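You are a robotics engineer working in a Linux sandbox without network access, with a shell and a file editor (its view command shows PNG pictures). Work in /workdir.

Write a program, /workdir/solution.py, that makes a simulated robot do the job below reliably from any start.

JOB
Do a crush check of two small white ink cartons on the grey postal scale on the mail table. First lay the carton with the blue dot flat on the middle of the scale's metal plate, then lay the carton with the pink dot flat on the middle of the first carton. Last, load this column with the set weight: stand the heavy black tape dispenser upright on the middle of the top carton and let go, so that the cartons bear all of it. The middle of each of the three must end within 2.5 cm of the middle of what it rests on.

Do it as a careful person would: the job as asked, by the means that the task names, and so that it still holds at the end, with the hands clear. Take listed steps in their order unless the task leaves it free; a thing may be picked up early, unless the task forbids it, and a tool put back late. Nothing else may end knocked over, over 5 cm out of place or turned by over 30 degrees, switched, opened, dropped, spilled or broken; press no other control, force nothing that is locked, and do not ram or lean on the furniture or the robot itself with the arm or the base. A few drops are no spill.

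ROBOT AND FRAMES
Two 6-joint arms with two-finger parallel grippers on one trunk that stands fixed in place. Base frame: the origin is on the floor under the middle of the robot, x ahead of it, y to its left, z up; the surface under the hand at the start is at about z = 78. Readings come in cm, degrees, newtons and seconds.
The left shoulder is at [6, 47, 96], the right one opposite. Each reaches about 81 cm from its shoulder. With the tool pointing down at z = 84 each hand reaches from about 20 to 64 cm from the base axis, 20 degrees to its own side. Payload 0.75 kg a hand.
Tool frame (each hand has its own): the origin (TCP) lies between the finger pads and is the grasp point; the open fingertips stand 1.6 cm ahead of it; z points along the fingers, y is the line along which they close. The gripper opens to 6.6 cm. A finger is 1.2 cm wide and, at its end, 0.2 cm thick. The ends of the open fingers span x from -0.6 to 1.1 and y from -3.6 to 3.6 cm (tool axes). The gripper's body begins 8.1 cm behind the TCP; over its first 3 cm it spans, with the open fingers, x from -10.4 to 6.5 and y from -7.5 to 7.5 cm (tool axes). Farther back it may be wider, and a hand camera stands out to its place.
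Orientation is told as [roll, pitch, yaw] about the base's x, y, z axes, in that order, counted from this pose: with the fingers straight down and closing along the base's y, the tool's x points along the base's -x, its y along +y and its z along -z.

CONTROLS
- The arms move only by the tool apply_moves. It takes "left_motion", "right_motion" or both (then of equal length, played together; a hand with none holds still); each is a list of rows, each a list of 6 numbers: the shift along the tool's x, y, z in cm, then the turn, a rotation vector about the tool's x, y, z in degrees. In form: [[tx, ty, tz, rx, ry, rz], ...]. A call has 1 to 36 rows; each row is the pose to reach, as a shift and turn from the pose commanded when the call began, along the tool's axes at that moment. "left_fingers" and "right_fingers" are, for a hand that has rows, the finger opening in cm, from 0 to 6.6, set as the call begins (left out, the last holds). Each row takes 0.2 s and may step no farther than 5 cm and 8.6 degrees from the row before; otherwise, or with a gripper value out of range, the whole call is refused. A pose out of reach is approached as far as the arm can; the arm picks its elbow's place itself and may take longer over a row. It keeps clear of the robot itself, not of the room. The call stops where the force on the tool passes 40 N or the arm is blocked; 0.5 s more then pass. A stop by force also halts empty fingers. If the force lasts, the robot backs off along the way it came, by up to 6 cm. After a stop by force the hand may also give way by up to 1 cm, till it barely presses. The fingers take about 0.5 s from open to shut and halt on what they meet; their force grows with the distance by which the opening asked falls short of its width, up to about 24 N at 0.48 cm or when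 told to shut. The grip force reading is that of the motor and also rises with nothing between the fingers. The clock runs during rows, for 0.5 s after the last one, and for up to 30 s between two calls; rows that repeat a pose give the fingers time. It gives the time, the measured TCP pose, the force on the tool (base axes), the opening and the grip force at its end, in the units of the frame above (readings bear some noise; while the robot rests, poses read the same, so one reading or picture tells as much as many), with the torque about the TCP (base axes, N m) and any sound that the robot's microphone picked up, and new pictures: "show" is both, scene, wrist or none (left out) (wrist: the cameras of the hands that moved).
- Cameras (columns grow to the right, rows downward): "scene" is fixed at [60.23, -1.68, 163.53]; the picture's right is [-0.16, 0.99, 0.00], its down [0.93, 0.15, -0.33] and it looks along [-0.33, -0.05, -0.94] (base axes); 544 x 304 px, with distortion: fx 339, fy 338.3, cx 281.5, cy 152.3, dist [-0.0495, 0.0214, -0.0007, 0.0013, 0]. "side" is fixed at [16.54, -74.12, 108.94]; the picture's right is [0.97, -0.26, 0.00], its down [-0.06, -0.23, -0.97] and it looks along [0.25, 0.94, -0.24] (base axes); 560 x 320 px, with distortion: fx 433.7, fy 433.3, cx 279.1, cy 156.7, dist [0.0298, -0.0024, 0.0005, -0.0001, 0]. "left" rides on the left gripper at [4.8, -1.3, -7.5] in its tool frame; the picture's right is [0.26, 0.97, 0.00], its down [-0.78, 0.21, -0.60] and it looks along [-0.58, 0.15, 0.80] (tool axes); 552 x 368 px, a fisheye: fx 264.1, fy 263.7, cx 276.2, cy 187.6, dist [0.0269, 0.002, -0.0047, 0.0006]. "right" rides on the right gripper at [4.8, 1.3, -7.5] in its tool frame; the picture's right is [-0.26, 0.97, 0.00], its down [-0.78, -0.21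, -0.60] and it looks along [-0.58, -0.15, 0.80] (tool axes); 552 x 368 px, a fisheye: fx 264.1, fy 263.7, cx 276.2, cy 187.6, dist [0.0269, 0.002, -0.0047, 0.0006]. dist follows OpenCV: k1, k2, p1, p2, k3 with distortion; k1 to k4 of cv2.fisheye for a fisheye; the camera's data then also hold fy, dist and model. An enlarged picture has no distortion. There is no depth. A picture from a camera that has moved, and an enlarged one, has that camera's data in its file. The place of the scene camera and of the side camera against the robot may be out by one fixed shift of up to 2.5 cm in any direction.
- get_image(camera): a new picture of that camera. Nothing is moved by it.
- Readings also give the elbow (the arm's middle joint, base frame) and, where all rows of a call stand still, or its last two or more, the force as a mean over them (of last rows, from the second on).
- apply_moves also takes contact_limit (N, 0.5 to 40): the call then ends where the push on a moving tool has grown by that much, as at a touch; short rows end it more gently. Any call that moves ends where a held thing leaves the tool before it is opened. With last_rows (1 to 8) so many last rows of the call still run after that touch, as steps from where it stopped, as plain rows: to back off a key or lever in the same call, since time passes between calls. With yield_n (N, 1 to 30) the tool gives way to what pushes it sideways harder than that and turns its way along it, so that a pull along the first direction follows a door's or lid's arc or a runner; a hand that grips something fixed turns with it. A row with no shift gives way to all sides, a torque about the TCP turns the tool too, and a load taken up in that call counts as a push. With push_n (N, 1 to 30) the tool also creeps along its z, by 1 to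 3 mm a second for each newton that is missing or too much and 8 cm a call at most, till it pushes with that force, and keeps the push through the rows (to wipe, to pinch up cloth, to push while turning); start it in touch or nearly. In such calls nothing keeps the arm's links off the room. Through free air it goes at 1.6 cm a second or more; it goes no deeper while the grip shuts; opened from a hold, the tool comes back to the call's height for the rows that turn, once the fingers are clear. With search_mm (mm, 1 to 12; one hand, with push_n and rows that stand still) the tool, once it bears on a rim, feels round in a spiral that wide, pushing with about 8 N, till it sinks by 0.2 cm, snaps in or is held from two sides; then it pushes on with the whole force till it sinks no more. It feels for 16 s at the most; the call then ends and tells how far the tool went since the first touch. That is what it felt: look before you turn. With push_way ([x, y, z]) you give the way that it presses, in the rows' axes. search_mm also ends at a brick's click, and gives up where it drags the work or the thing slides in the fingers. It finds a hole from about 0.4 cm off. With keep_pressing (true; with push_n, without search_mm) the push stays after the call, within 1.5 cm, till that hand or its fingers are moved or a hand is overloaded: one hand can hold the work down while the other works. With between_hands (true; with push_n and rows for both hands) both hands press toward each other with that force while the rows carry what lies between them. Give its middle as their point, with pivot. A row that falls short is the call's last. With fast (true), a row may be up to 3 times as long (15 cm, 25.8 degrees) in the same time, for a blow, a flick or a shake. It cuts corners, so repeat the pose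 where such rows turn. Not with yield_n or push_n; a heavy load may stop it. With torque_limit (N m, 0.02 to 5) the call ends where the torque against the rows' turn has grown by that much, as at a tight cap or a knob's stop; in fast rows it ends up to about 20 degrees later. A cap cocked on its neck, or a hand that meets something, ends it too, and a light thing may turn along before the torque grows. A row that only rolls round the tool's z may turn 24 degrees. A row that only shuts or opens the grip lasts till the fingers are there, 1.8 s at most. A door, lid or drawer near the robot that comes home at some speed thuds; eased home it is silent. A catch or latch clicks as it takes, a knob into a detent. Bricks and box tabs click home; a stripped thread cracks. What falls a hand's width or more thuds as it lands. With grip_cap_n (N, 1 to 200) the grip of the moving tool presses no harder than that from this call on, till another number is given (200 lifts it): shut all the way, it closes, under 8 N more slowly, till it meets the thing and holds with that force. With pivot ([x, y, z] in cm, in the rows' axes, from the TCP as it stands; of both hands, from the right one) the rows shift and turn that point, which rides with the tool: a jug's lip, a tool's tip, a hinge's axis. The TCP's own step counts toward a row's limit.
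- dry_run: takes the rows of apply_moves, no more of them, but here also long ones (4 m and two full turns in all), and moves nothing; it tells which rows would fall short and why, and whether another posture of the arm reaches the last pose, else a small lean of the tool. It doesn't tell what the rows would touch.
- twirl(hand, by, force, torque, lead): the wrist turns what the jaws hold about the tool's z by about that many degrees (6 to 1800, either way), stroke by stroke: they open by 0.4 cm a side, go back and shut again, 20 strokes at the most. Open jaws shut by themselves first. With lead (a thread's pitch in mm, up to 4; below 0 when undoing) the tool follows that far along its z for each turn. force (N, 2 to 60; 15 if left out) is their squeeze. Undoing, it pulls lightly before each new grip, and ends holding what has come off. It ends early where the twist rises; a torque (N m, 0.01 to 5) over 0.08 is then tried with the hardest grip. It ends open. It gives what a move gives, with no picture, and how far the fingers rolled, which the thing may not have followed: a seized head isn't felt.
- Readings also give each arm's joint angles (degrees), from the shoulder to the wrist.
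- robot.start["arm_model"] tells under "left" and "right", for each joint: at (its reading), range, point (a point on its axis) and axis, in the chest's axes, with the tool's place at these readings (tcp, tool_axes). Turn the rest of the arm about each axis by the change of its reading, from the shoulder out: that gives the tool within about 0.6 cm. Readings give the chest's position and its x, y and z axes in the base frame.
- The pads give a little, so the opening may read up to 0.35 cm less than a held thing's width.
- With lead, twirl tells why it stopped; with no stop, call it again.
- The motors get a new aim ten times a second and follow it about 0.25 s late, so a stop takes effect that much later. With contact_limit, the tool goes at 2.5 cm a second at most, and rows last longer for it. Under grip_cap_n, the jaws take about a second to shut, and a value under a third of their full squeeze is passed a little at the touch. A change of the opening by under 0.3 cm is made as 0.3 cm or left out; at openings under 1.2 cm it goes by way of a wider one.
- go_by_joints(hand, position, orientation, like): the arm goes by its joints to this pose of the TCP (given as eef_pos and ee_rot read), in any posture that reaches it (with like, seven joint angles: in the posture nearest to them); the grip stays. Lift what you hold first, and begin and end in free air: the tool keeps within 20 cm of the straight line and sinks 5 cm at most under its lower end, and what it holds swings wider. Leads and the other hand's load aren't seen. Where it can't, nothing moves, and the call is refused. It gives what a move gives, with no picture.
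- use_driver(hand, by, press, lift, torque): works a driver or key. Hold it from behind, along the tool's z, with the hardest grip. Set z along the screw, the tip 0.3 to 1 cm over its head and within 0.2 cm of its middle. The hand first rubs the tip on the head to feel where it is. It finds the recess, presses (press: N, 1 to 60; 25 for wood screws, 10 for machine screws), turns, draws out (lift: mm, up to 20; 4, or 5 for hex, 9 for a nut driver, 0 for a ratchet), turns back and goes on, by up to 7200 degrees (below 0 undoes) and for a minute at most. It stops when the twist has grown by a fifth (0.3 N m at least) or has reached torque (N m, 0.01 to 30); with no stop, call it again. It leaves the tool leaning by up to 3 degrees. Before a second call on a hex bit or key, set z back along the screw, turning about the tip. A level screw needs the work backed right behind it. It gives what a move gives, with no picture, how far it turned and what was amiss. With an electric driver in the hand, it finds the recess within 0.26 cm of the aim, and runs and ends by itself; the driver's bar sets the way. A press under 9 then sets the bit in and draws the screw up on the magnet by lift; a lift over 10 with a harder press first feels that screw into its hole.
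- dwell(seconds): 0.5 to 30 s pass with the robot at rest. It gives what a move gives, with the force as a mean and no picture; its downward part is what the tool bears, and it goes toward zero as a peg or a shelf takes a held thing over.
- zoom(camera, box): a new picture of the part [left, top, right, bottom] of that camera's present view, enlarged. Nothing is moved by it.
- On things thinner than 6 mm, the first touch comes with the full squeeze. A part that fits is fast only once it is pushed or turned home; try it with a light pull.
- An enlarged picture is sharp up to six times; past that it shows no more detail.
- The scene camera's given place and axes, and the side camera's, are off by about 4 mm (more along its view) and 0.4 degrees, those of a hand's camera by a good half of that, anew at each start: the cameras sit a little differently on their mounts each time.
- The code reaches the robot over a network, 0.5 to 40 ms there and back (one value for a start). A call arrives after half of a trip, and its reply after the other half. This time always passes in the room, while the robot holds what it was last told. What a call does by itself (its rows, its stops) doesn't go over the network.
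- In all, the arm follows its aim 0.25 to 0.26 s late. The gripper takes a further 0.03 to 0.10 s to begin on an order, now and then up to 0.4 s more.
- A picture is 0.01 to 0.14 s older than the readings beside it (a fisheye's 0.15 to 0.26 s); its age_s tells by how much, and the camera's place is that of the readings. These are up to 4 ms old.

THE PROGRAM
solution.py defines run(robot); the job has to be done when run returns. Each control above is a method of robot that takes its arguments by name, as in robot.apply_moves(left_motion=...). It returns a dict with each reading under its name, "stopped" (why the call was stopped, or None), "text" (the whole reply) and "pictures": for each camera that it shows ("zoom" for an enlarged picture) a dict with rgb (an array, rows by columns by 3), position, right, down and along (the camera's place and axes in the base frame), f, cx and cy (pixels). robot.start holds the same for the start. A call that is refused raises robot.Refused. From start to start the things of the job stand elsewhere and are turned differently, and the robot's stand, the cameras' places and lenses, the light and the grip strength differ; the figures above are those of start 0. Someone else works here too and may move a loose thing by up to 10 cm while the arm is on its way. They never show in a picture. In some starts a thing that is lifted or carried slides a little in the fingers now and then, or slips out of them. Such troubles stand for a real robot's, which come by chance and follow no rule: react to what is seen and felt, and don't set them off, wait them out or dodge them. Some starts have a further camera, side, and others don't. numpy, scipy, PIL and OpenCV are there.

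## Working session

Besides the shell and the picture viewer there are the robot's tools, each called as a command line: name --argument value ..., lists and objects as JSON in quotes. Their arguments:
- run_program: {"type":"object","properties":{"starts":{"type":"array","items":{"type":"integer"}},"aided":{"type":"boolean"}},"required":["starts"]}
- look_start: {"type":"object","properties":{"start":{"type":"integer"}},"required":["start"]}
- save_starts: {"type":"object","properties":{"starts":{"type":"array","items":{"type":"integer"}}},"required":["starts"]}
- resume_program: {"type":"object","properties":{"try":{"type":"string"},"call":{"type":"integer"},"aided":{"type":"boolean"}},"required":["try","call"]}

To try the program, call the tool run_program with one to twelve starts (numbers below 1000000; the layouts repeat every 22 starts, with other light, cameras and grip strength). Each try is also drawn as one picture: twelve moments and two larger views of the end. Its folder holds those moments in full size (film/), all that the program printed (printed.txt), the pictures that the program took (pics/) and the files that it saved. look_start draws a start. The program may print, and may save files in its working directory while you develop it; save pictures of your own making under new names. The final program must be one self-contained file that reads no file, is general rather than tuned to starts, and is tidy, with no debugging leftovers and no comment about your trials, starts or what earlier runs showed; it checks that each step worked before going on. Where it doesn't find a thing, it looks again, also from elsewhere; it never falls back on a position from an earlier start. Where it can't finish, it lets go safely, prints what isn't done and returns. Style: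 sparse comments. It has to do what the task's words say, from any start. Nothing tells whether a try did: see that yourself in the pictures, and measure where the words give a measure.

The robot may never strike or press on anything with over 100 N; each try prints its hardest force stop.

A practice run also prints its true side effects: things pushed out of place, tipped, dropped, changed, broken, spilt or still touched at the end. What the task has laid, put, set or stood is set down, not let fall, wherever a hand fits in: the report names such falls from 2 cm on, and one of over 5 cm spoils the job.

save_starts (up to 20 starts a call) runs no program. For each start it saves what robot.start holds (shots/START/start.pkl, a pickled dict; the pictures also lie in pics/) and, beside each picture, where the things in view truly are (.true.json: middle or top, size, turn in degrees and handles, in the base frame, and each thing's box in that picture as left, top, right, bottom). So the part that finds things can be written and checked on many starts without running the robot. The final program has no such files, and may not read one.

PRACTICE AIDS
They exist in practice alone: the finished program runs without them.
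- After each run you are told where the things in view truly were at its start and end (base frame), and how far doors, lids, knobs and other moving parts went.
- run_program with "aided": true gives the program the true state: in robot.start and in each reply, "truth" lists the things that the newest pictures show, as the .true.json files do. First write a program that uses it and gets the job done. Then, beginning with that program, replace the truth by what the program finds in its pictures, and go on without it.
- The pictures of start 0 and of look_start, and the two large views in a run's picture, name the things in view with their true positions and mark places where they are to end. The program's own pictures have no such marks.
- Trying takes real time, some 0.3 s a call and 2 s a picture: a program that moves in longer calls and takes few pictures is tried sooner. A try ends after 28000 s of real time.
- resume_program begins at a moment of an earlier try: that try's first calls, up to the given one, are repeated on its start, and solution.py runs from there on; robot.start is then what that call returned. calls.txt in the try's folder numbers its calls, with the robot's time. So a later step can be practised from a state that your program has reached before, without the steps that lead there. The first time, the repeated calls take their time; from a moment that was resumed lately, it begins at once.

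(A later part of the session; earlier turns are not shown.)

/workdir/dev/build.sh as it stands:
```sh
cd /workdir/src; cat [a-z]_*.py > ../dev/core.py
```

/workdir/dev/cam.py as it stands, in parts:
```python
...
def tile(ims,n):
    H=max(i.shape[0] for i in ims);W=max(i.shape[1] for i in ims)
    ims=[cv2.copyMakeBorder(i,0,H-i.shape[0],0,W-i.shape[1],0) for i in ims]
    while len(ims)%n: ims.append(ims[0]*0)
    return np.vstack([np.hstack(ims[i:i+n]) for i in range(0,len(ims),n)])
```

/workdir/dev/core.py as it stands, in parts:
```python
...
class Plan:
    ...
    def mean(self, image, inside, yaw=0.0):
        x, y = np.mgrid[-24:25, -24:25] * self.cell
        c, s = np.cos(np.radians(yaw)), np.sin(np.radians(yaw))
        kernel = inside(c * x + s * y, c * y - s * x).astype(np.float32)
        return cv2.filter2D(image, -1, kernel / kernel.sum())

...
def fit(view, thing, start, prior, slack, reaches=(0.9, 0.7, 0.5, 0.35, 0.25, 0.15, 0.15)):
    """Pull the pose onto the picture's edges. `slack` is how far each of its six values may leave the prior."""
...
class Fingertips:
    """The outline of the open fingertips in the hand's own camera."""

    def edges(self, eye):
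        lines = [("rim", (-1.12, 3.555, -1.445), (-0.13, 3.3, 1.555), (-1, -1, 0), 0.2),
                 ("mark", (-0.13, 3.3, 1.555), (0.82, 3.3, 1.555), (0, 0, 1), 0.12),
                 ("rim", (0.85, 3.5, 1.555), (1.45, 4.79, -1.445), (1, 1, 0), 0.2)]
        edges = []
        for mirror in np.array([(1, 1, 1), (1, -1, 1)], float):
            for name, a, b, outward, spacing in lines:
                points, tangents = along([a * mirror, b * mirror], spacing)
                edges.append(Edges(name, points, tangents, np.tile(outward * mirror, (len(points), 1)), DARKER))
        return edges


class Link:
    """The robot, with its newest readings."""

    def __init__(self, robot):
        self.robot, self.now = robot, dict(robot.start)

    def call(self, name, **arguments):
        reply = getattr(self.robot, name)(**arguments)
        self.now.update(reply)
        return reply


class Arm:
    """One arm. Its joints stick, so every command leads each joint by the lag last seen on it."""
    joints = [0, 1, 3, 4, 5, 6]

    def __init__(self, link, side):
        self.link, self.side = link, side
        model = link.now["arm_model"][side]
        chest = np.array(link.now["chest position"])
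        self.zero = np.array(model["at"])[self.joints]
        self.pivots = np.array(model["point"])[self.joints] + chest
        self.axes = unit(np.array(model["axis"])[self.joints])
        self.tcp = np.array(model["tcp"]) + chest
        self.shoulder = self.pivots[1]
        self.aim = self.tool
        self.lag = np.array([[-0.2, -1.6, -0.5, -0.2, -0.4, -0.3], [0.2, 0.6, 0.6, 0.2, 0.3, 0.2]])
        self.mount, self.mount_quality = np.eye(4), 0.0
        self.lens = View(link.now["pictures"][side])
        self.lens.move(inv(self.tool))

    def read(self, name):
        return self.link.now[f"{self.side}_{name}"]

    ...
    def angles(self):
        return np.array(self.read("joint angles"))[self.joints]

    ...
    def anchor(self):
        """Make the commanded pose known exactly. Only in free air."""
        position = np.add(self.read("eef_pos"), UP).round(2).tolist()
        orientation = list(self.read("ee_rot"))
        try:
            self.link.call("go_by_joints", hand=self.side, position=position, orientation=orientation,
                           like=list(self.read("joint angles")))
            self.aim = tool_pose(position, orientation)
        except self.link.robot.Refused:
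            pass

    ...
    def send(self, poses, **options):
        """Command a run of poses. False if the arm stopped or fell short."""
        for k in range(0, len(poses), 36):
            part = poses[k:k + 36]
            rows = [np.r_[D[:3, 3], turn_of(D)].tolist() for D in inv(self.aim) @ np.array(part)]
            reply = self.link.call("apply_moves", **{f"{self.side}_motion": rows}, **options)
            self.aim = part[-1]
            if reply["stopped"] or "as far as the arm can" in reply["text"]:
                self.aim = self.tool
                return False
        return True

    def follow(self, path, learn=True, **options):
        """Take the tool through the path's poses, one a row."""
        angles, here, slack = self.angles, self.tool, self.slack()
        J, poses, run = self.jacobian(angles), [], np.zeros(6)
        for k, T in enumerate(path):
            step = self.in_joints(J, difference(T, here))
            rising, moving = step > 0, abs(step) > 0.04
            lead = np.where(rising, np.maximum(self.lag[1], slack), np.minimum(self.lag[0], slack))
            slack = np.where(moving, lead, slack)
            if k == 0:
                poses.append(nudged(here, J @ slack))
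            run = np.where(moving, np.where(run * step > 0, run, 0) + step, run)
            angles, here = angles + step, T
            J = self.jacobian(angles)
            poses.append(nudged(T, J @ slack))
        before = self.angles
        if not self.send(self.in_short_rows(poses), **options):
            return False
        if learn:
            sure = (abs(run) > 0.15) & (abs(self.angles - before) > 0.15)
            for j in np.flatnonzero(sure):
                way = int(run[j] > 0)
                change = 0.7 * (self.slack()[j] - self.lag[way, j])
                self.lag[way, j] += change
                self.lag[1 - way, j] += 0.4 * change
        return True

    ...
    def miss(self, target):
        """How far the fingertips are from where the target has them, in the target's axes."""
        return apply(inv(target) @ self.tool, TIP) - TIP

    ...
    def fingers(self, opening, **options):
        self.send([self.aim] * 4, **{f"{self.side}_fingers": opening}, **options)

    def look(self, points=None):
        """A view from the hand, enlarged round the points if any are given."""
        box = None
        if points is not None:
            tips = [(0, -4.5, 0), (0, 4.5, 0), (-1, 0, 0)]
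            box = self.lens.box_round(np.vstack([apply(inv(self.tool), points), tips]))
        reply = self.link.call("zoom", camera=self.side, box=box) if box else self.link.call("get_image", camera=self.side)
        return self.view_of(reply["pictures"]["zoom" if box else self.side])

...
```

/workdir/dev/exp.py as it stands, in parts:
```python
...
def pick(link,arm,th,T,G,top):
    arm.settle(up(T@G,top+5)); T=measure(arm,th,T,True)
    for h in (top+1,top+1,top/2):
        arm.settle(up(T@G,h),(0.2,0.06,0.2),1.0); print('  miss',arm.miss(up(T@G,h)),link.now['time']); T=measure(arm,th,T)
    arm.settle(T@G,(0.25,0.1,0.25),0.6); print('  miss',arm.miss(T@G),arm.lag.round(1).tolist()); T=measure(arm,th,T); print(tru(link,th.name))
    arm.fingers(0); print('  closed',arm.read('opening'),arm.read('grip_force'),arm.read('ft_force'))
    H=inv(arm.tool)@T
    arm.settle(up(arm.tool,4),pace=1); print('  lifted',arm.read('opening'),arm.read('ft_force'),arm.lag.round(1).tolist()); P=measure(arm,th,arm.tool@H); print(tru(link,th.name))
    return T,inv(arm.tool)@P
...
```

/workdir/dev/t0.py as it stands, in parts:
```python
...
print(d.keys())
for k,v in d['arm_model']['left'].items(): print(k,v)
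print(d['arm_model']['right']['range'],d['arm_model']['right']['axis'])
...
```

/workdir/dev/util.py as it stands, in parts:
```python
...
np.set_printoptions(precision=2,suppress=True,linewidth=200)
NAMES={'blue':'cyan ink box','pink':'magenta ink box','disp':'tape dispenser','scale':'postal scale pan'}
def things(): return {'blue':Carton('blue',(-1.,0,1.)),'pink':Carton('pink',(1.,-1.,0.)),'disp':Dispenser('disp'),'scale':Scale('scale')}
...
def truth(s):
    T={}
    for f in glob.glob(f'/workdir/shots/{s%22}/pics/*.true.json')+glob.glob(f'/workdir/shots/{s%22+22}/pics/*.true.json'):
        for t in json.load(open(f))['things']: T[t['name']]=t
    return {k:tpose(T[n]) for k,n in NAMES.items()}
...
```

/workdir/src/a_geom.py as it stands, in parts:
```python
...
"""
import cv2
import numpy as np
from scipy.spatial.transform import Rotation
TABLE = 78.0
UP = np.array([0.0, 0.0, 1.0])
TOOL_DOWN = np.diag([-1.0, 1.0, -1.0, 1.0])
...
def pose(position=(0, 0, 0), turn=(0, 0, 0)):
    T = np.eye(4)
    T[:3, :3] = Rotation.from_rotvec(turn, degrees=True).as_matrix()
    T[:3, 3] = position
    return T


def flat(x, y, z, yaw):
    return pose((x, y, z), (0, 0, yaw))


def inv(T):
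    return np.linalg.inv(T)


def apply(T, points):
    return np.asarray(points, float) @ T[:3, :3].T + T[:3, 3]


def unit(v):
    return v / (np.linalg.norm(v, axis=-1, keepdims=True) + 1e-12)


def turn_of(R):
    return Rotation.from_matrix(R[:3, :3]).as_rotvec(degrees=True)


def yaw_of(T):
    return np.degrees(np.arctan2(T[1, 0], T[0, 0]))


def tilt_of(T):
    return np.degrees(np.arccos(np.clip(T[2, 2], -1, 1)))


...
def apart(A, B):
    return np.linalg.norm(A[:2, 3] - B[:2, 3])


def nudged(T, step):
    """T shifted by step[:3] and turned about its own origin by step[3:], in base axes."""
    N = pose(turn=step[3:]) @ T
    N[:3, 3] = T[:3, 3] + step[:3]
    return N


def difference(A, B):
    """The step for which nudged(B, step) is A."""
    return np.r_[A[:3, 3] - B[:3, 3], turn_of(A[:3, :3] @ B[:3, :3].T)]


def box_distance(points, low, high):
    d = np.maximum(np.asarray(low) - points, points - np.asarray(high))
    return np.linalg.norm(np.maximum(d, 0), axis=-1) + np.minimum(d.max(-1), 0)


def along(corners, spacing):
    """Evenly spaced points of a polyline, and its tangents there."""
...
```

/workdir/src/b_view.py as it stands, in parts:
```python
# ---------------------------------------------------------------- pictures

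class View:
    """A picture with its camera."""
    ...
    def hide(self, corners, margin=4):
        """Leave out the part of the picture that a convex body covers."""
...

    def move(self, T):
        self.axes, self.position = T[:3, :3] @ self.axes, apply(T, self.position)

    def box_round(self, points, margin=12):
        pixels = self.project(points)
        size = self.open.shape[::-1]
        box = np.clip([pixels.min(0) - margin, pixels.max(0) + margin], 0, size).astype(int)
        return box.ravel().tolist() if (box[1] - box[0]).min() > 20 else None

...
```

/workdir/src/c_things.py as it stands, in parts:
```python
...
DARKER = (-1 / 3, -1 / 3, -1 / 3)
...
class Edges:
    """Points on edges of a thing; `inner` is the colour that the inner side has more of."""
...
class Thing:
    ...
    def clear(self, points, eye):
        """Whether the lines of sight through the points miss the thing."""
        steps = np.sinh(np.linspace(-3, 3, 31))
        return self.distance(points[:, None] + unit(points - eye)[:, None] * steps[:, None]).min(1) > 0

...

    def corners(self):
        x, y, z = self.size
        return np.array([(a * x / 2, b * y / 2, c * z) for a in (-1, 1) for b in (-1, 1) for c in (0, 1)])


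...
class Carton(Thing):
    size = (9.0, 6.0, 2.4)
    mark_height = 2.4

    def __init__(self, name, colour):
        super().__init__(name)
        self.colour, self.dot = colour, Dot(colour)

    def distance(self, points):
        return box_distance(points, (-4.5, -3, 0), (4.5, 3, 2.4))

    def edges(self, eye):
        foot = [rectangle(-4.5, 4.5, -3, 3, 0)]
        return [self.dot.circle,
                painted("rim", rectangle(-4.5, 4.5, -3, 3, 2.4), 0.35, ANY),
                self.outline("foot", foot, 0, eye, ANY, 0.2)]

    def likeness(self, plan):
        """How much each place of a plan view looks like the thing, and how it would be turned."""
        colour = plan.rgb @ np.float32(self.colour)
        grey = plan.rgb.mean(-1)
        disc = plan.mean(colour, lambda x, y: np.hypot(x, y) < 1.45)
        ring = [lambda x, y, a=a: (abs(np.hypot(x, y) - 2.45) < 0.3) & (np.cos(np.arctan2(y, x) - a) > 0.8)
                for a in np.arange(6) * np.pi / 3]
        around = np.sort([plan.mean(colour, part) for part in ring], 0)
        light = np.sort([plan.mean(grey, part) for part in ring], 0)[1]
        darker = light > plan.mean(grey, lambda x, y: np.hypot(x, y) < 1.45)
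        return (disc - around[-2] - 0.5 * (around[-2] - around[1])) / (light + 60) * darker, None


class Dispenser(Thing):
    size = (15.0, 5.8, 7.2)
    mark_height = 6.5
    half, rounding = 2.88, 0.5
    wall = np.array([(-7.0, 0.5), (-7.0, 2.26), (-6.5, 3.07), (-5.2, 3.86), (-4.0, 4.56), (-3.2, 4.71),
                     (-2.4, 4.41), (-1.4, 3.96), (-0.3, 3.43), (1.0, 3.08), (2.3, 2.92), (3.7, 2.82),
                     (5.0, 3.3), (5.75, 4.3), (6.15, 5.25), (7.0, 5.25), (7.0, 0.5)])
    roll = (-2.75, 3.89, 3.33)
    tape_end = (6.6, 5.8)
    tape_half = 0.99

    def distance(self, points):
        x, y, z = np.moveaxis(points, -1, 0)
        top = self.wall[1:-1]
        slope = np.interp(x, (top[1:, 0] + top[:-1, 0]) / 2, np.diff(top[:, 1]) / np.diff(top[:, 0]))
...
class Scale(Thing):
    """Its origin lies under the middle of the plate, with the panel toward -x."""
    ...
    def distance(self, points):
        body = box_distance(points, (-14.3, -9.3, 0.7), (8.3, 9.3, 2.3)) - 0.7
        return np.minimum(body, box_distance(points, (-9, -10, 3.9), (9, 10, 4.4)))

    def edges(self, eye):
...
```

```bash
cd /workdir/src; cp -r /workdir/src /workdir/dev/src_ctx1; 
python - <<'E'
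import re
s=open('a_geom.py').read()
s=s.replace('''def inv(T):''','''def raised(T, height):
    return pose((0, 0, height)) @ T


def inv(T):''')
s=s.replace('''def box_distance(''','''def between(A, B, shares):
    step = difference(B, A)
    return [nudged(A, step * share) for share in shares]


def wrapped(angle, period=360):
    return (angle + period / 2) % period - period / 2


def box_points(low, high, spacing=1.3):
    axes = [np.linspace(a, b, int((b - a) / spacing) + 2) for a, b in zip(low, high)]
    grid = np.stack(np.meshgrid(*axes), -1).reshape(-1, 3)
    return grid[box_distance(grid, low, high) > -1e-6]


def box_distance(''')
s=s.replace('''    return np.asarray(points, float) @ T[:3, :3].T + T[:3, 3]
''','''    return np.asarray(points, float) @ T[:3, :3].T + T[:3, 3]
''')
open('a_geom.py','w').write(s)

s=open('c_things.py').read()
s=s.replace('''    def corners(self):
        x, y, z = self.size
        return np.array([(a * x / 2, b * y / 2, c * z) for a in (-1, 1) for b in (-1, 1) for c in (0, 1)])
''','''    def hull(self, spacing=99):
        x, y, z = self.size
        return box_points((-x / 2, -y / 2, 0), (x / 2, y / 2, z), spacing)

    def top(self):
        return self.pose @ pose((0, 0, self.size[2]))

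    def under(self, point):
        return (abs(apply(inv(self.pose), point)[:2]) < np.array(self.size[:2]) / 2).all()
''')
s=s.replace('''    size = (9.0, 6.0, 2.4)
    mark_height = 2.4
''','''    size = (9.0, 6.0, 2.4)
    mark_height = 2.4
    look_height = 3.0
    holds = [(x, z, pitch, 0.25 * abs(x) + (z - 0.6) + 0.02 * abs(pitch - 20))
             for x in (0, -1, -2, 1, 2) for z in (0.6, 1.0) for pitch in (10, 20, 28, 35, 42)]
''')
s=s.replace('''    mark_height = 6.5
''','''    mark_height = 6.5
    look_height = 5.5
    holds = [(x, z, pitch, 1.2 * abs(x - 0.4) + 0.4 * abs(z - 1.5) + 0.03 * abs(pitch - 12))
             for x in (0.4, -0.4, 1.2) for z in (1.5, 2.0) for pitch in (4, 12, 20, 28, 35)]
''')
s=s.replace('''        return np.minimum(body, box_distance(points, (-9, -10, 3.9), (9, 10, 4.4)))
''','''        buttons = box_distance(points, (-13.7, -9, 2), (-10.7, 9, 4))
        return np.min([body, buttons, box_distance(points, (-9, -10, 3.9), (9, 10, 4.4))], 0)
''')
s=s.replace('''        steps = np.sinh(np.linspace(-3, 3, 31))''','''        steps = np.sinh(np.linspace(-3, 3, 31))''')
open('c_things.py','w').write(s)

s=open('b_view.py').read()
s=s.replace('''    def move(self, T):''','''    def without(self, bodies):
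        view = copy.copy(self)
        view.open = self.open.copy()
        for corners in bodies:
            view.hide(corners)
        return view

    def move(self, T):''')
open('b_view.py','w').write(s)
s=open('a_geom.py').read()
s=s.replace('import cv2\n','import copy\n\nimport cv2\n')
open('a_geom.py','w').write(s)
E
cat > e_arm.py <<'E'
# ---------------------------------------------------------------- arms

FULL_OPEN = 6.6
TIP = np.array([0.35, 0.0, 1.55])
WRIST = 20.0
REACH = 58.5


class Setback(Exception):
    """A step did not work out. The job goes on from what is seen next."""


def tool_pose(position, orientation):
    return pose(position, Rotation.from_euler("xyz", orientation, degrees=True).as_rotvec(degrees=True)) @ TOOL_DOWN


def fingers_at(x, y, z, heading, pitch):
    """The tool pose with its fingertips at a point, leaning forward along the heading."""
    return flat(x, y, z, heading) @ pose(turn=(0, -pitch, 0)) @ TOOL_DOWN @ pose(-TIP)


def finger_points(side, opening, levels, across=2):
    """Points round one finger, at levels measured up from its tip."""
    return [(x, side * (opening / 2 + y), TIP[2] - u) for u in levels
            for x in np.linspace(-0.15 - 0.33 * u, 0.85 + 0.33 * u, across)
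            for y in (0.085 * u, min(0.22 + 0.43 * u, 2.7))]


class Fingertips:
    """The outline of the open fingertips in the hand's own camera."""

    def edges(self, eye):
        lines = [("rim", (-1.12, 3.555, -1.445), (-0.13, 3.3, 1.555), (-1, -1, 0), 0.2),
                 ("mark", (-0.13, 3.3, 1.555), (0.82, 3.3, 1.555), (0, 0, 1), 0.12),
                 ("rim", (0.85, 3.5, 1.555), (1.45, 4.79, -1.445), (1, 1, 0), 0.2)]
        edges = []
        for mirror in np.array([(1, 1, 1), (1, -1, 1)], float):
            for name, a, b, outward, spacing in lines:
                points, tangents = along([a * mirror, b * mirror], spacing)
                edges.append(Edges(name, points, tangents, np.tile(outward * mirror, (len(points), 1)), DARKER))
        return edges


class Link:
    """The robot, with its newest readings."""

    def __init__(self, robot):
        self.robot, self.now = robot, dict(robot.start)

    def call(self, name, **arguments):
        try:
            reply = getattr(self.robot, name)(**arguments)
        except self.robot.Refused as refusal:
            raise Setback(f"{name} was refused: {refusal}") from None
        self.now.update(reply)
        return reply

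    def picture(self, camera, box=None):
        if box:
            return self.call("zoom", camera=camera, box=box)["pictures"]["zoom"]
        return self.call("get_image", camera=camera)["pictures"][camera]


class Arm:
    """One arm.

    Its joints stick, so every command leads each joint by the lag last seen on it.
    The hand is turned from its reading by `error`, which the pictures tell.
    """
    joints = [0, 1, 3, 4, 5, 6]

    def __init__(self, link, side):
        self.link, self.side = link, side
        model = link.now["arm_model"][side]
        chest = np.array(link.now["chest position"])
        self.zero = np.array(model["at"])[self.joints]
        self.pivots = np.array(model["point"])[self.joints] + chest
        self.axes = unit(np.array(model["axis"])[self.joints])
        self.tcp = np.array(model["tcp"]) + chest
        self.shoulder = self.pivots[1]
        self.error = np.zeros(6)
        self.aim, self.aim_known = self.reading, False
        self.lag = np.array([[-0.2, -1.6, -0.5, -0.2, -0.4, -0.3], [0.2, 0.6, 0.6, 0.2, 0.3, 0.2]])
        self.mount, self.mount_quality = np.eye(4), 0.0
        self.lens = View(link.now["pictures"][side])
        self.lens.move(inv(self.reading))
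        lens_y = self.lens.position[1]
        self.body = np.vstack([box_points((-2, -7.5, -10), (2, 7.5, -7.1)),
                               box_points((3.9, lens_y - 1.4, -9.6), (6.5, lens_y + 1.4, -7.3)),
                               box_points((-11.3, -2.5, -13.4), (-4, 2.5, -9.2), 2),
                               box_points((-3.5, -3.5, -22), (3.5, 3.5, -10), 4)])
        self.open_hand, self.shut_hand = (
            np.vstack([self.body] + [finger_points(s, opening, np.arange(0, 7.1, 0.5), 4) for s in (-1, 1)])
            for opening in (FULL_OPEN, 0))
        self.load, self.held = None, None

    def read(self, name):
        return self.link.now[f"{self.side}_{name}"]

    @property
    def reading(self):
        return tool_pose(self.read("eef_pos"), self.read("ee_rot"))

    @property
    def tool(self):
        return nudged(self.reading, self.error)

    @property
    def angles(self):
        return np.array(self.read("joint angles"))[self.joints]

    def bearing(self, point):
        return np.degrees(np.arctan2(point[1] - self.shoulder[1], point[0] - self.shoulder[0]))

    def stretch(self, T):
        """From the shoulder to the wrist, with the tool at T."""
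        return T[..., :3, 3] - WRIST * T[..., :3, 2] @ pose(turn=self.error[3:])[:3, :3] - self.shoulder

    def spare(self, T):
        """Reach left over with the tool at T; negative also where the wrist would be wound too far."""
        stretch = self.stretch(T)
        wound = (unit(stretch[..., :2]) * unit(-T[..., :2, 0])).sum(-1) < 0.05
        return np.where(wound, -99, REACH - np.linalg.norm(stretch, axis=-1))

    def jacobian(self, angles):
        T, pivots, axes = np.eye(4), [], []
        for pivot, axis, angle in zip(self.pivots, self.axes, angles - self.zero):
            pivots.append(apply(T, pivot))
            axes.append(T[:3, :3] @ axis)
            T = T @ pose(pivot, axis * angle) @ pose(-pivot)
        return np.vstack([np.radians(np.cross(axes, apply(T, self.tcp) - pivots)).T, np.transpose(axes)])

    @staticmethod
    def in_joints(J, step):
        return np.linalg.solve(J.T @ J + 1e-5 * np.eye(6), J.T @ step)

    def anchor(self):
        """Make the commanded pose known exactly. Only in free air."""
        if self.aim_known:
            return
        position = np.add(self.read("eef_pos"), UP).round(2).tolist()
        orientation = list(self.read("ee_rot"))
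        try:
            reply = self.link.call("go_by_joints", hand=self.side, position=position, orientation=orientation,
                                   like=list(self.read("joint angles")))
        except Setback:
            return
        self.aim, self.aim_known = tool_pose(position, orientation), not reply["stopped"]

    def slack(self):
        return self.in_joints(self.jacobian(self.angles), difference(self.aim, self.reading))

    def send(self, poses, **options):
        for k in range(0, len(poses), 36):
            part = poses[k:k + 36]
            rows = [np.r_[D[:3, 3], turn_of(D)].tolist() for D in inv(self.aim) @ np.array(part)]
            reply = self.link.call("apply_moves", **{f"{self.side}_motion": rows}, **options)
            self.aim = part[-1]
            if reply["stopped"] or "as far as the arm can" in reply["text"]:
                self.aim, self.aim_known = self.reading, False
                raise Setback(f"the {self.side} arm stopped: {reply['stopped'] or 'out of reach'}")

    def follow(self, path, learn=True):
        """Take the tool through the path's poses, one a row."""
        angles, here, slack = self.angles, self.reading, self.slack()
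        J, poses, run = self.jacobian(angles), [], np.zeros(6)
        for T in (nudged(T, -self.error) for T in path):
            step = self.in_joints(J, difference(T, here))
            rising, moving = step > 0, abs(step) > 0.04
            lead = np.where(rising, np.maximum(self.lag[1], slack), np.minimum(self.lag[0], slack))
            slack = np.where(moving, lead, slack)
            if not poses:
                poses.append(nudged(here, J @ slack))
            run = np.where(moving, np.where(run * step > 0, run, 0) + step, run)
            angles, here = angles + step, T
            J = self.jacobian(angles)
            poses.append(nudged(T, J @ slack))
        before = self.angles
        self.send(self.in_short_rows(poses + poses[-1:]))
        if learn:
            slack = self.slack()
            for j in np.flatnonzero((abs(run) > 0.15) & (abs(self.angles - before) > 0.15)):
                way = int(run[j] > 0)
                change = 0.7 * (slack[j] - self.lag[way, j])
                self.lag[way, j] += change
                self.lag[1 - way, j] += 0.4 * change
            self.lag = np.sort(np.clip(self.lag, -4.5, 4.5), 0)

    def in_short_rows(self, poses):
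        rows, last = [], self.aim
        for T in poses:
            step = difference(T, last)
            n = int(max(np.linalg.norm(step[:3]) / 4.5, np.linalg.norm(step[3:]) / 8)) + 1
            rows += between(last, T, np.arange(1, n + 1) / n)
            last = T
        return rows

    def move(self, targets, pace, learn=True):
        """Straight moves at about `pace` cm a row, each eased at both ends."""
        path = [self.tool]
        for target in targets:
            step = difference(target, path[-1])
            n = int(max(np.linalg.norm(step[:3]) / pace, np.linalg.norm(step[3:]) / (2 * pace))) + 1
            t = np.arange(1, n + 1) / n
            if n > 3:
                t = np.arange(1, n + 3) / (n + 2)
                t = 0.5 * t + 0.25 * (1 - np.cos(np.pi * t))
            path += between(path[-1], target, t)
        self.follow(path[1:], learn)

    def miss(self, target):
        """How far the fingertips are from where the target has them, in the target's axes."""
        return apply(inv(target) @ self.tool, TIP) - TIP

    def settle(self, target, within, pace=1.0):
        for _ in range(4):
            if (abs(self.miss(target)) < within).all() and np.linalg.norm(difference(target, self.tool)[3:]) < 1.2:
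                return
            self.move([target], pace)

    def touch_down(self, target, deepest):
        """Lower the tool in small steps to the target and beyond, till it is held up. False if it never is."""
        height = self.tool[2, 3] - target[2, 3]
        while height > -deepest:
            height -= 0.35
            self.follow([raised(target, height)], learn=False)
            if self.tool[2, 3] - target[2, 3] - height > 0.35:
                return True
        return False

    def ease(self):
        """Take the strain off the joints where they stand."""
        self.send(self.in_short_rows([nudged(self.reading, self.jacobian(self.angles) @ self.lag.mean(0))]))

    def fingers(self, opening):
        self.send([self.aim] * 5, **{f"{self.side}_fingers": opening})

    def grips(self):
        return 5.2 < self.read("opening") < 6.3 and self.read("grip_force") > 8

    def look(self, points=None):
        """A view from the hand, enlarged round the points if any are given."""
        box = None
        if points is not None:
            tips = [(0, -4.5, 0), (0, 4.5, 0), (-1, 0, 0)]
            box = self.lens.box_round(np.vstack([apply(inv(self.tool), points), tips]))
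        view = View(self.link.picture(self.side, box))
        reading, opening = self.reading, self.read("opening")
        if opening > FULL_OPEN - 0.1 and self.mount_quality < 0.95:
            tips = fit(view, Fingertips(), reading @ self.mount, reading, (0.3, 0.3, 0.3, 0.02, 0.02, 0.02),
                       (0.5, 0.4, 0.3, 0.2, 0.1, 0.05))
            if tips.quality > max(0.7, self.mount_quality):
                self.mount, self.mount_quality = inv(reading) @ tips.pose, tips.quality
        view.move(self.tool @ inv(reading @ self.mount))
        for side in (-1, 1):
            root = [(x, side * (opening / 2 + 0.5), -7) for x in (-2.5, 2.5)]
            view.hide(apply(self.tool, finger_points(side, opening, (0, 5.7)) + root))
        return view

    def straighten(self, view, seen, yaw=None):
        """Learn the hand's error from a thing seen that stands level, at a known yaw if one is given."""
        level = flat(*seen[:3, 3], yaw_of(seen) if yaw is None else yaw)
        before = self.tool
        error = np.r_[0, 0, 0, turn_of(level @ inv(seen) @ pose(turn=self.error[3:]))]
        if np.linalg.norm(error[3:5]) < 10 and abs(error[5]) < 10:
            self.error = error
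        change = self.tool @ inv(before)
        view.move(change)
        return change @ seen


E
cat > f_plan.py <<'E'
# ---------------------------------------------------------------- planning

class Room:
    """What is known of the table. The machines behind the scale count as one wall."""

    def __init__(self):
        self.scale = Scale("scale")
        self.layers = [Carton("blue carton", (-1.0, 0.0, 1.0)), Carton("pink carton", (1.0, -1.0, 0.0)),
                       Dispenser("tape dispenser")]
        self.things = [self.scale] + self.layers
        self.front, self.back = 29.0, 62.0

    def bound(self):
        x = self.scale.pose[0, 3]
        self.front, self.back = x - 22, x + 12

    def others(self, thing=None):
        return [other for other in self.things if other is not thing and other.pose is not None]

    def distance(self, points, skip=None):
        """From each point to the nearest thing, or to the robot's own platform."""
        platform = box_distance(points, (-50, -70, 0), (18, 70, 84))
        return np.min([platform] + [other.distance(apply(inv(other.pose), points)) for other in self.others(skip)], 0)

    def clearance(self, points, skip=None):
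        return min(self.distance(points, skip).min(), self.back - points[:, 0].max())

    def support(self, thing):
        return self.things[self.things.index(thing) - 1]

    def floor(self, thing, point):
        """The height at which a thing would rest at a point."""
        lower = [other for other in self.things[:self.things.index(thing)] if other.pose is not None]
        return max([TABLE] + [other.top()[2, 3] for other in lower if other.under(point)])

    def above(self, thing):
        return [other for other in self.others(thing) if other.pose[2, 3] > thing.top()[2, 3] - 1
                and thing.distance(apply(inv(thing.pose) @ other.pose, other.hull(2))).min() < 1.5]

    def seated(self, thing, within):
        support = self.support(thing)
        return (apart(thing.pose, support.pose) < within and tilt_of(thing.pose) < 7
                and abs(thing.pose[2, 3] - support.top()[2, 3]) < 1.1)


class Move:
    """A thing taken with `grip`, the tool's pose on it, and carried or slid to `goal`."""

    def __init__(self, kind, arm, thing, grip, goal, cost):
        self.kind, self.arm, self.thing, self.grip, self.goal, self.cost = kind, arm, thing, grip, goal, cost


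def cheapest(moves):
    return min((move for move in moves if move and move.cost < np.inf), key=lambda move: move.cost, default=None)


class Planner:
    """Chooses the next move: onto the column, or first to a place from which that can be done."""

    def __init__(self, room, arms):
        self.room, self.arms = room, arms

    def next_move(self, thing):
        move = self.stack(thing, thing.pose) or self.relay(thing) or self.slide(thing)
        if move is None:
            loose = [other for other in self.room.layers if other is not thing and not self.room.seated(other, 2.5)]
            for other in sorted(loose, key=lambda other: apart(other.pose, thing.pose)):
                move = move or self.relay(other, away_from=thing)
        return move

    def cost(self, arm, thing, T, hand):
        spare = arm.spare(T)
        gap = self.room.clearance(apply(T, hand), thing) - 0.6 if spare > 0 else 0
        return 0.3 * max(0, 2.5 - spare) + 1.5 * max(0, 0.8 - gap) if gap > 0 else np.inf

    def grips(self, arm, thing, at):
        """The ways in which an arm can take the thing at a pose, with their costs."""
        for x, z, pitch, cost in thing.holds:
            for heading in (0, 180):
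                grip = fingers_at(x, 0, z, heading, pitch)
                if arm.spare(at @ grip) > 0 and thing.distance(apply(grip, arm.body)).min() > 0.6:
                    total = cost + self.cost(arm, thing, at @ grip, arm.open_hand)
                    if total < np.inf:
                        yield total, grip

    def seats(self, arm, thing):
        support = self.room.support(thing)
        top = support.top()[:3, 3]
        yaw = arm.bearing(top) if support is self.room.scale else yaw_of(support.pose)
        return [flat(*top, yaw + turn) for turn in (0, 180)]

    def stack(self, thing, at):
        return cheapest(Move("stack", arm, thing, grip, goal, cost + self.cost(arm, thing, goal @ grip, arm.open_hand))
                        for arm in self.arms for goal in self.seats(arm, thing)
                        if arm.spare(goal @ fingers_at(0, 0, 1, 0, 30)) > 0 or arm.spare(goal @ fingers_at(0, 0, 1, 180, 30)) > 0
                        for cost, grip in sorted(self.grips(arm, thing, at), key=lambda pair: pair[0])[:12])

    def spots(self, thing, away_from):
        """Free places on the table beside the scale, with a cost for crowding."""
        room, y = self.room, self.room.scale.pose[1, 3]
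        spots = np.array([flat(x, y, TABLE, yaw) for x in np.arange(room.front + 5, room.back - 6, 2)
                          for y in np.arange(y - 34, y - 12, 2) for yaw in range(-180, 180, 15)])
        points = np.einsum("sij,pj->spi", spots[:, :3, :3], thing.hull(2.5)) + spots[:, None, :3, 3]
        gap = np.minimum(room.distance(points, thing).min(1), points[..., 0].min(1) - room.front + 2)
        gap = np.minimum(gap, room.back - points[..., 0].max(1))
        if away_from:
            gap = np.minimum(gap, away_from.distance(apply(inv(away_from.pose), points)).min(1) - 5)
        free = gap > 2.2
        return spots[free], 0.5 * np.maximum(0, 4 - gap[free])

    def relay(self, thing, away_from=None):
        takes = [(cost, grip, arm) for arm in self.arms for cost, grip in self.grips(arm, thing, thing.pose)]
        if not takes:
            return None
        spots, crowding = self.spots(thing, away_from)
        stacker = min(self.arms, key=lambda arm: np.linalg.norm(arm.shoulder - self.room.scale.pose[:3, 3]))
        later = np.max([stacker.spare(spots @ fingers_at(0, 0, 1, heading, 20)) for heading in (0, 180)], 0)
        turn = abs(wrapped(np.degrees(np.arctan2(spots[:, 1, 0], spots[:, 0, 0])) - yaw_of(thing.pose)))
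        way = np.linalg.norm(spots[:, :2, 3] - thing.pose[:2, 3], axis=1)
        effort = crowding + 0.3 * np.maximum(0, 2.5 - later) + 0.004 * turn + 0.02 * way
        moves = []
        for cost, grip, arm in sorted(takes, key=lambda take: take[0])[:3]:
            totals = cost + effort + 0.3 * np.maximum(0, 2.5 - arm.spare(spots @ grip))
            for k in np.argsort(totals)[:6]:
                if self.cost(arm, thing, spots[k] @ grip, arm.open_hand) < np.inf and (away_from or self.stack(thing, spots[k])):
                    moves.append(Move("relay", arm, thing, grip, spots[k], totals[k]))
                    break
        return cheapest(moves)

    def slide(self, thing):
        """Draw a carton by its top, with shut fingers, to where it can be taken."""
        if not isinstance(thing, Carton):
            return None
        room, start = self.room, thing.pose
        presses = []
        for arm in self.arms:
            for pitch, turn in ((25, 0), (35, 0), (45, 0), (35, -25), (35, 25)):
                T = fingers_at(*thing.top()[:3, 3], arm.bearing(start[:3, 3]) + turn, pitch)
                presses.append((self.cost(arm, thing, T, arm.open_hand) + 0.01 * (pitch + abs(turn)), T, arm))
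        presses.sort(key=lambda press: press[0])
        hull = apply(start, thing.hull(1.5))
        least = min(1.0, room.distance(hull, thing).min() - 0.1)
        moves = []
        for length in (3, 5, 7, 10, 13):
            for angle in np.radians(np.arange(90, 271, 22.5)):
                shifts = [pose((s * np.cos(angle), s * np.sin(angle), 0)) for s in np.linspace(0, length, 7)[1:]]
                if apply(shifts[-1], hull)[:, 0].min() < room.front or any(
                        room.distance(apply(shift, hull), thing).min() < least for shift in shifts):
                    continue
                goal = shifts[-1] @ start
                then = self.stack(thing, goal)
                later = then.cost if then else 3 + min([np.inf] + [c for arm in self.arms for c, _ in self.grips(arm, thing, goal)])
                for cost, T, arm in presses:
                    if cost + later < np.inf and all(self.cost(arm, thing, shift @ T, arm.shut_hand) < np.inf for shift in shifts):
                        moves.append(Move("slide", arm, thing, inv(start) @ T, goal, cost + later + 0.06 * length))
                        break
        return cheapest(moves)


E
cd ../dev; sh build.sh; cat > t_plan.py <<'E'
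from util import *
import time
class R: 
    start=pickle.load(open('/workdir/shots/0/start.pkl','rb'))
def desc(m):
    T=m.grip; tip=apply(T,TIP); pitch=np.degrees(np.arccos(-T[2,2]))
    return f"{m.thing.name[0]}:{m.kind[:3]} {m.arm.side[0]} x{tip[0]:.1f} z{tip[2]:.1f} p{pitch:.0f} c{m.cost:.1f}"+(f" ->({m.goal[0,3]:.0f},{m.goal[1,3]:.0f},{yaw_of(m.goal):.0f})" if m.kind!='stack' else '')
def solve(G):
    link=Link(R); arms=[Arm(link,'left'),Arm(link,'right')]; room=Room()
    for th,k in zip(room.things,('scale','blue','pink','disp')): th.pose=G[k]
    room.bound(); P=Planner(room,arms); out=[]
    for th in room.layers:
        for _ in range(5):
            if room.seated(th,1): break
            m=P.next_move(th)
            if m is None: return False,out+[th.name+' STUCK']
            out.append(desc(m)); m.thing.pose=m.goal
        else: return False,out+['LOOP']
    return True,out
if __name__=='__main__':
  for s in range(22):
    t=time.time(); ok,out=solve(truth(s)); print(s,' | '.join(out),f'{time.time()-t:.1f}s')
E
python t_plan.py
```

```text
Traceback (most recent call last):
  File "/workdir/dev/t_plan.py", line 22, in <module>
    t=time.time(); ok,out=solve(truth(s)); print(s,' | '.join(out),f'{time.time()-t:.1f}s')
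                          ~~~~~^^^^^^^^^^
  File "/workdir/dev/t_plan.py", line 15, in solve
    m=P.next_move(th)
  File "/workdir/dev/core.py", line 888, in next_move
    move = self.stack(thing, thing.pose) or self.relay(thing) or self.slide(thing)
                                            ~~~~~~~~~~^^^^^^^
  File "/workdir/dev/core.py", line 939, in relay
    spots, crowding = self.spots(thing, away_from)
                      ~~~~~~~~~~^^^^^^^^^^^^^^^^^^
  File "/workdir/dev/core.py", line 926, in spots
    for y in np.arange(y - 34, y - 12, 2) for yaw in range(-180, 180, 15)])
                       ^
UnboundLocalError: cannot access local variable 'y' where it is not associated with a value
```

```bash
cd /workdir/src; python - <<'E'
s=open('f_plan.py').read()
s=s.replace("room, y = self.room, self.room.scale.pose[1, 3]","room, middle = self.room, self.room.scale.pose[1, 3]").replace("np.arange(y - 34, y - 12, 2)","np.arange(middle - 34, middle - 12, 2)")
open('f_plan.py','w').write(s)
E
cd ../dev; sh build.sh; python t_plan.py
```

```text
0 b:rel r x0.0 z0.6 p20 c3.7 ->(34,-16,90) | b:sta l x2.0 z1.0 p35 c2.3 | p:sta l x0.0 z1.0 p20 c1.2 | t:rel r x0.4 z1.5 p12 c1.1 ->(38,-6,-30) | t:sta l x0.4 z1.5 p20 c0.4 0.9s
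1 b:rel r x0.0 z0.6 p20 c0.5 ->(36,-7,90) | b:sta l x0.0 z1.0 p20 c1.3 | p:sta l x-1.0 z1.0 p20 c2.1 | t:rel r x0.4 z1.5 p12 c0.4 ->(40,-1,0) | t:sta l x0.4 z1.5 p12 c0.3 0.9s
2 b:sta l x0.0 z1.0 p42 c2.1 | p:sli r x0.0 z2.4 p45 c2.7 ->(50,-0,0) | p:sta l x0.0 z1.0 p42 c1.8 | t:rel r x0.4 z1.5 p12 c0.4 ->(40,-1,0) | t:sta l x0.4 z1.5 p12 c0.3 1.8s
3 b:sta l x0.0 z1.0 p20 c1.3 | p:sli r x0.0 z2.4 p45 c2.6 ->(48,-1,0) | p:sta l x0.0 z1.0 p35 c1.7 | t:rel r x0.4 z1.5 p12 c0.6 ->(39,-5,90) | t:sta l x0.4 z1.5 p20 c0.3 1.6s
4 b:sta l x0.0 z1.0 p20 c1.3 | p:sta l x0.0 z1.0 p42 c1.9 | t:rel r x0.4 z1.5 p28 c0.8 ->(42,0,0) | t:sta l x0.4 z1.5 p20 c0.3 0.5s
5 b:sta l x-2.0 z1.0 p20 c1.8 | p:rel r x0.0 z0.6 p35 c1.7 ->(36,-6,-15) | p:sta l x0.0 z1.0 p20 c1.3 | t:rel r x0.4 z1.5 p12 c0.9 ->(38,-6,-30) | t:sta l x0.4 z1.5 p20 c0.4 0.9s
6 b:rel r x-2.0 z0.6 p20 c3.0 ->(36,-12,-15) | b:sta l x0.0 z1.0 p42 c2.5 | p:sta l x-2.0 z1.0 p20 c3.1 | t:rel r x0.4 z1.5 p12 c0.9 ->(38,-6,-30) | t:sta l x0.4 z1.5 p20 c0.4 0.7s
7 b:sta l x-2.0 z1.0 p35 c3.1 | p:sta l x0.0 z1.0 p42 c1.9 | t:rel r x0.4 z1.5 p12 c0.2 ->(40,-1,0) | t:sta l x0.4 z1.5 p12 c0.3 0.5s
8 b:rel r x0.0 z0.6 p20 c0.4 ->(36,-6,-15) | b:sta l x0.0 z1.0 p20 c1.3 | p:rel r x-1.0 z0.6 p20 c2.1 ->(36,-6,-15) | p:sta l x0.0 z1.0 p20 c1.3 | t:rel r x0.4 z1.5 p12 c0.8 ->(38,-6,-30) | t:sta l x0.4 z1.5 p20 c0.4 1.2s
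9 b:sta l x-2.0 z1.0 p28 c3.2 | p:rel r x0.0 z0.6 p28 c1.1 ->(44,1,0) | p:sta l x-1.0 z1.0 p20 c2.1 | t:rel r x0.4 z1.5 p12 c0.2 ->(40,-1,0) | t:sta l x0.4 z1.5 p12 c0.3 0.9s
10 b:sta l x0.0 z1.0 p28 c1.6 | p:sli r x0.0 z2.4 p45 c2.5 ->(47,-0,0) | p:sta l x0.0 z1.0 p35 c1.6 | t:rel r x0.4 z1.5 p20 c0.6 ->(40,-1,0) | t:sta l x0.4 z1.5 p12 c0.3 1.7s
11 b:rel r x0.0 z0.6 p20 c0.2 ->(36,-3,0) | b:sta l x0.0 z1.0 p20 c1.3 | p:sli r x-0.0 z2.4 p35 c2.2 ->(41,1,0) | p:sta l x0.0 z1.0 p20 c1.2 | t:rel r x0.4 z1.5 p12 c0.5 ->(40,-1,0) | t:sta l x0.4 z1.5 p12 c0.3 2.4s
12 b:sta l x0.0 z1.0 p20 c1.3 | p:sta l x-2.0 z1.0 p35 c3.3 | t:rel r x0.4 z1.5 p12 c0.3 ->(40,-1,0) | t:sta l x0.4 z1.5 p12 c0.3 0.6s
13 b:sta l x0.0 z1.0 p20 c1.3 | p:sli r x0.0 z2.4 p45 c3.1 ->(54,4,0) | p:sta l x0.0 z1.0 p35 c1.8 | t:rel r x0.4 z1.5 p12 c0.2 ->(40,-2,0) | t:sta l x0.4 z1.5 p20 c0.4 1.8s
14 b:sta l x-2.0 z1.0 p35 c3.5 | p:sli r x0.0 z2.4 p45 c3.6 ->(52,-1,0) | p:sta l x0.0 z1.0 p42 c2.5 | t:rel r x0.4 z1.5 p12 c0.3 ->(40,-1,0) | t:sta l x0.4 z1.5 p12 c0.3 1.4s
15 b:rel r x-1.0 z0.6 p28 c0.8 ->(36,-6,-15) | b:sta l x0.0 z1.0 p20 c1.3 | p:rel r x0.0 z0.6 p20 c0.5 ->(36,-6,-15) | p:sta l x0.0 z1.0 p20 c1.3 | t:rel r x0.4 z1.5 p12 c1.0 ->(38,-6,-30) | t:sta l x0.4 z1.5 p20 c0.4 1.2s
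16 b:rel r x0.0 z0.6 p20 c0.4 ->(36,-6,-15) | b:sta l x0.0 z1.0 p20 c1.3 | p:rel r x0.0 z0.6 p35 c1.0 ->(36,-6,-15) | p:sta l x0.0 z1.0 p20 c1.3 | t:rel r x0.4 z1.5 p12 c1.1 ->(38,-6,-30) | t:sta l x0.4 z1.5 p20 c0.4 1.2s
17 b:rel r x0.0 z0.6 p20 c0.4 ->(36,-6,-15) | b:sta l x0.0 z1.0 p20 c1.3 | p:rel r x0.0 z0.6 p35 c1.1 ->(36,-6,-15) | p:sta l x0.0 z1.0 p20 c1.3 | t:rel r x0.4 z1.5 p12 c1.1 ->(38,-6,-30) | t:sta l x0.4 z1.5 p20 c0.4 1.2s
18 b:sta l x0.0 z1.0 p20 c1.3 | p:rel r x0.0 z0.6 p35 c0.7 ->(40,-1,0) | p:sta l x0.0 z1.0 p20 c1.2 | t:rel r x0.4 z1.5 p12 c0.4 ->(40,-1,0) | t:sta l x0.4 z1.5 p12 c0.3 0.9s
19 b:rel r x0.0 z0.6 p20 c0.4 ->(36,-6,-15) | b:sta l x0.0 z1.0 p20 c1.3 | p:rel r x0.0 z0.6 p35 c0.9 ->(36,-6,-15) | p:sta l x0.0 z1.0 p20 c1.3 | t:rel r x0.4 z1.5 p12 c1.1 ->(38,-6,-30) | t:sta l x0.4 z1.5 p20 c0.4 1.2s
20 b:sta l x0.0 z1.0 p42 c2.0 | p:sta l x-2.0 z1.0 p42 c3.7 | t:rel r x0.4 z1.5 p12 c0.9 ->(38,-6,-30) | t:sta l x0.4 z1.5 p20 c0.4 0.5s
21 b:sta l x0.0 z1.0 p20 c1.3 | p:sli r x0.0 z2.4 p35 c3.6 ->(49,0,0) | p:sta l x0.0 z1.0 p28 c2.2 | t:rel r x0.4 z1.5 p12 c0.2 ->(40,-1,0) | t:sta l x0.4 z1.5 p12 c0.3 1.6s
```

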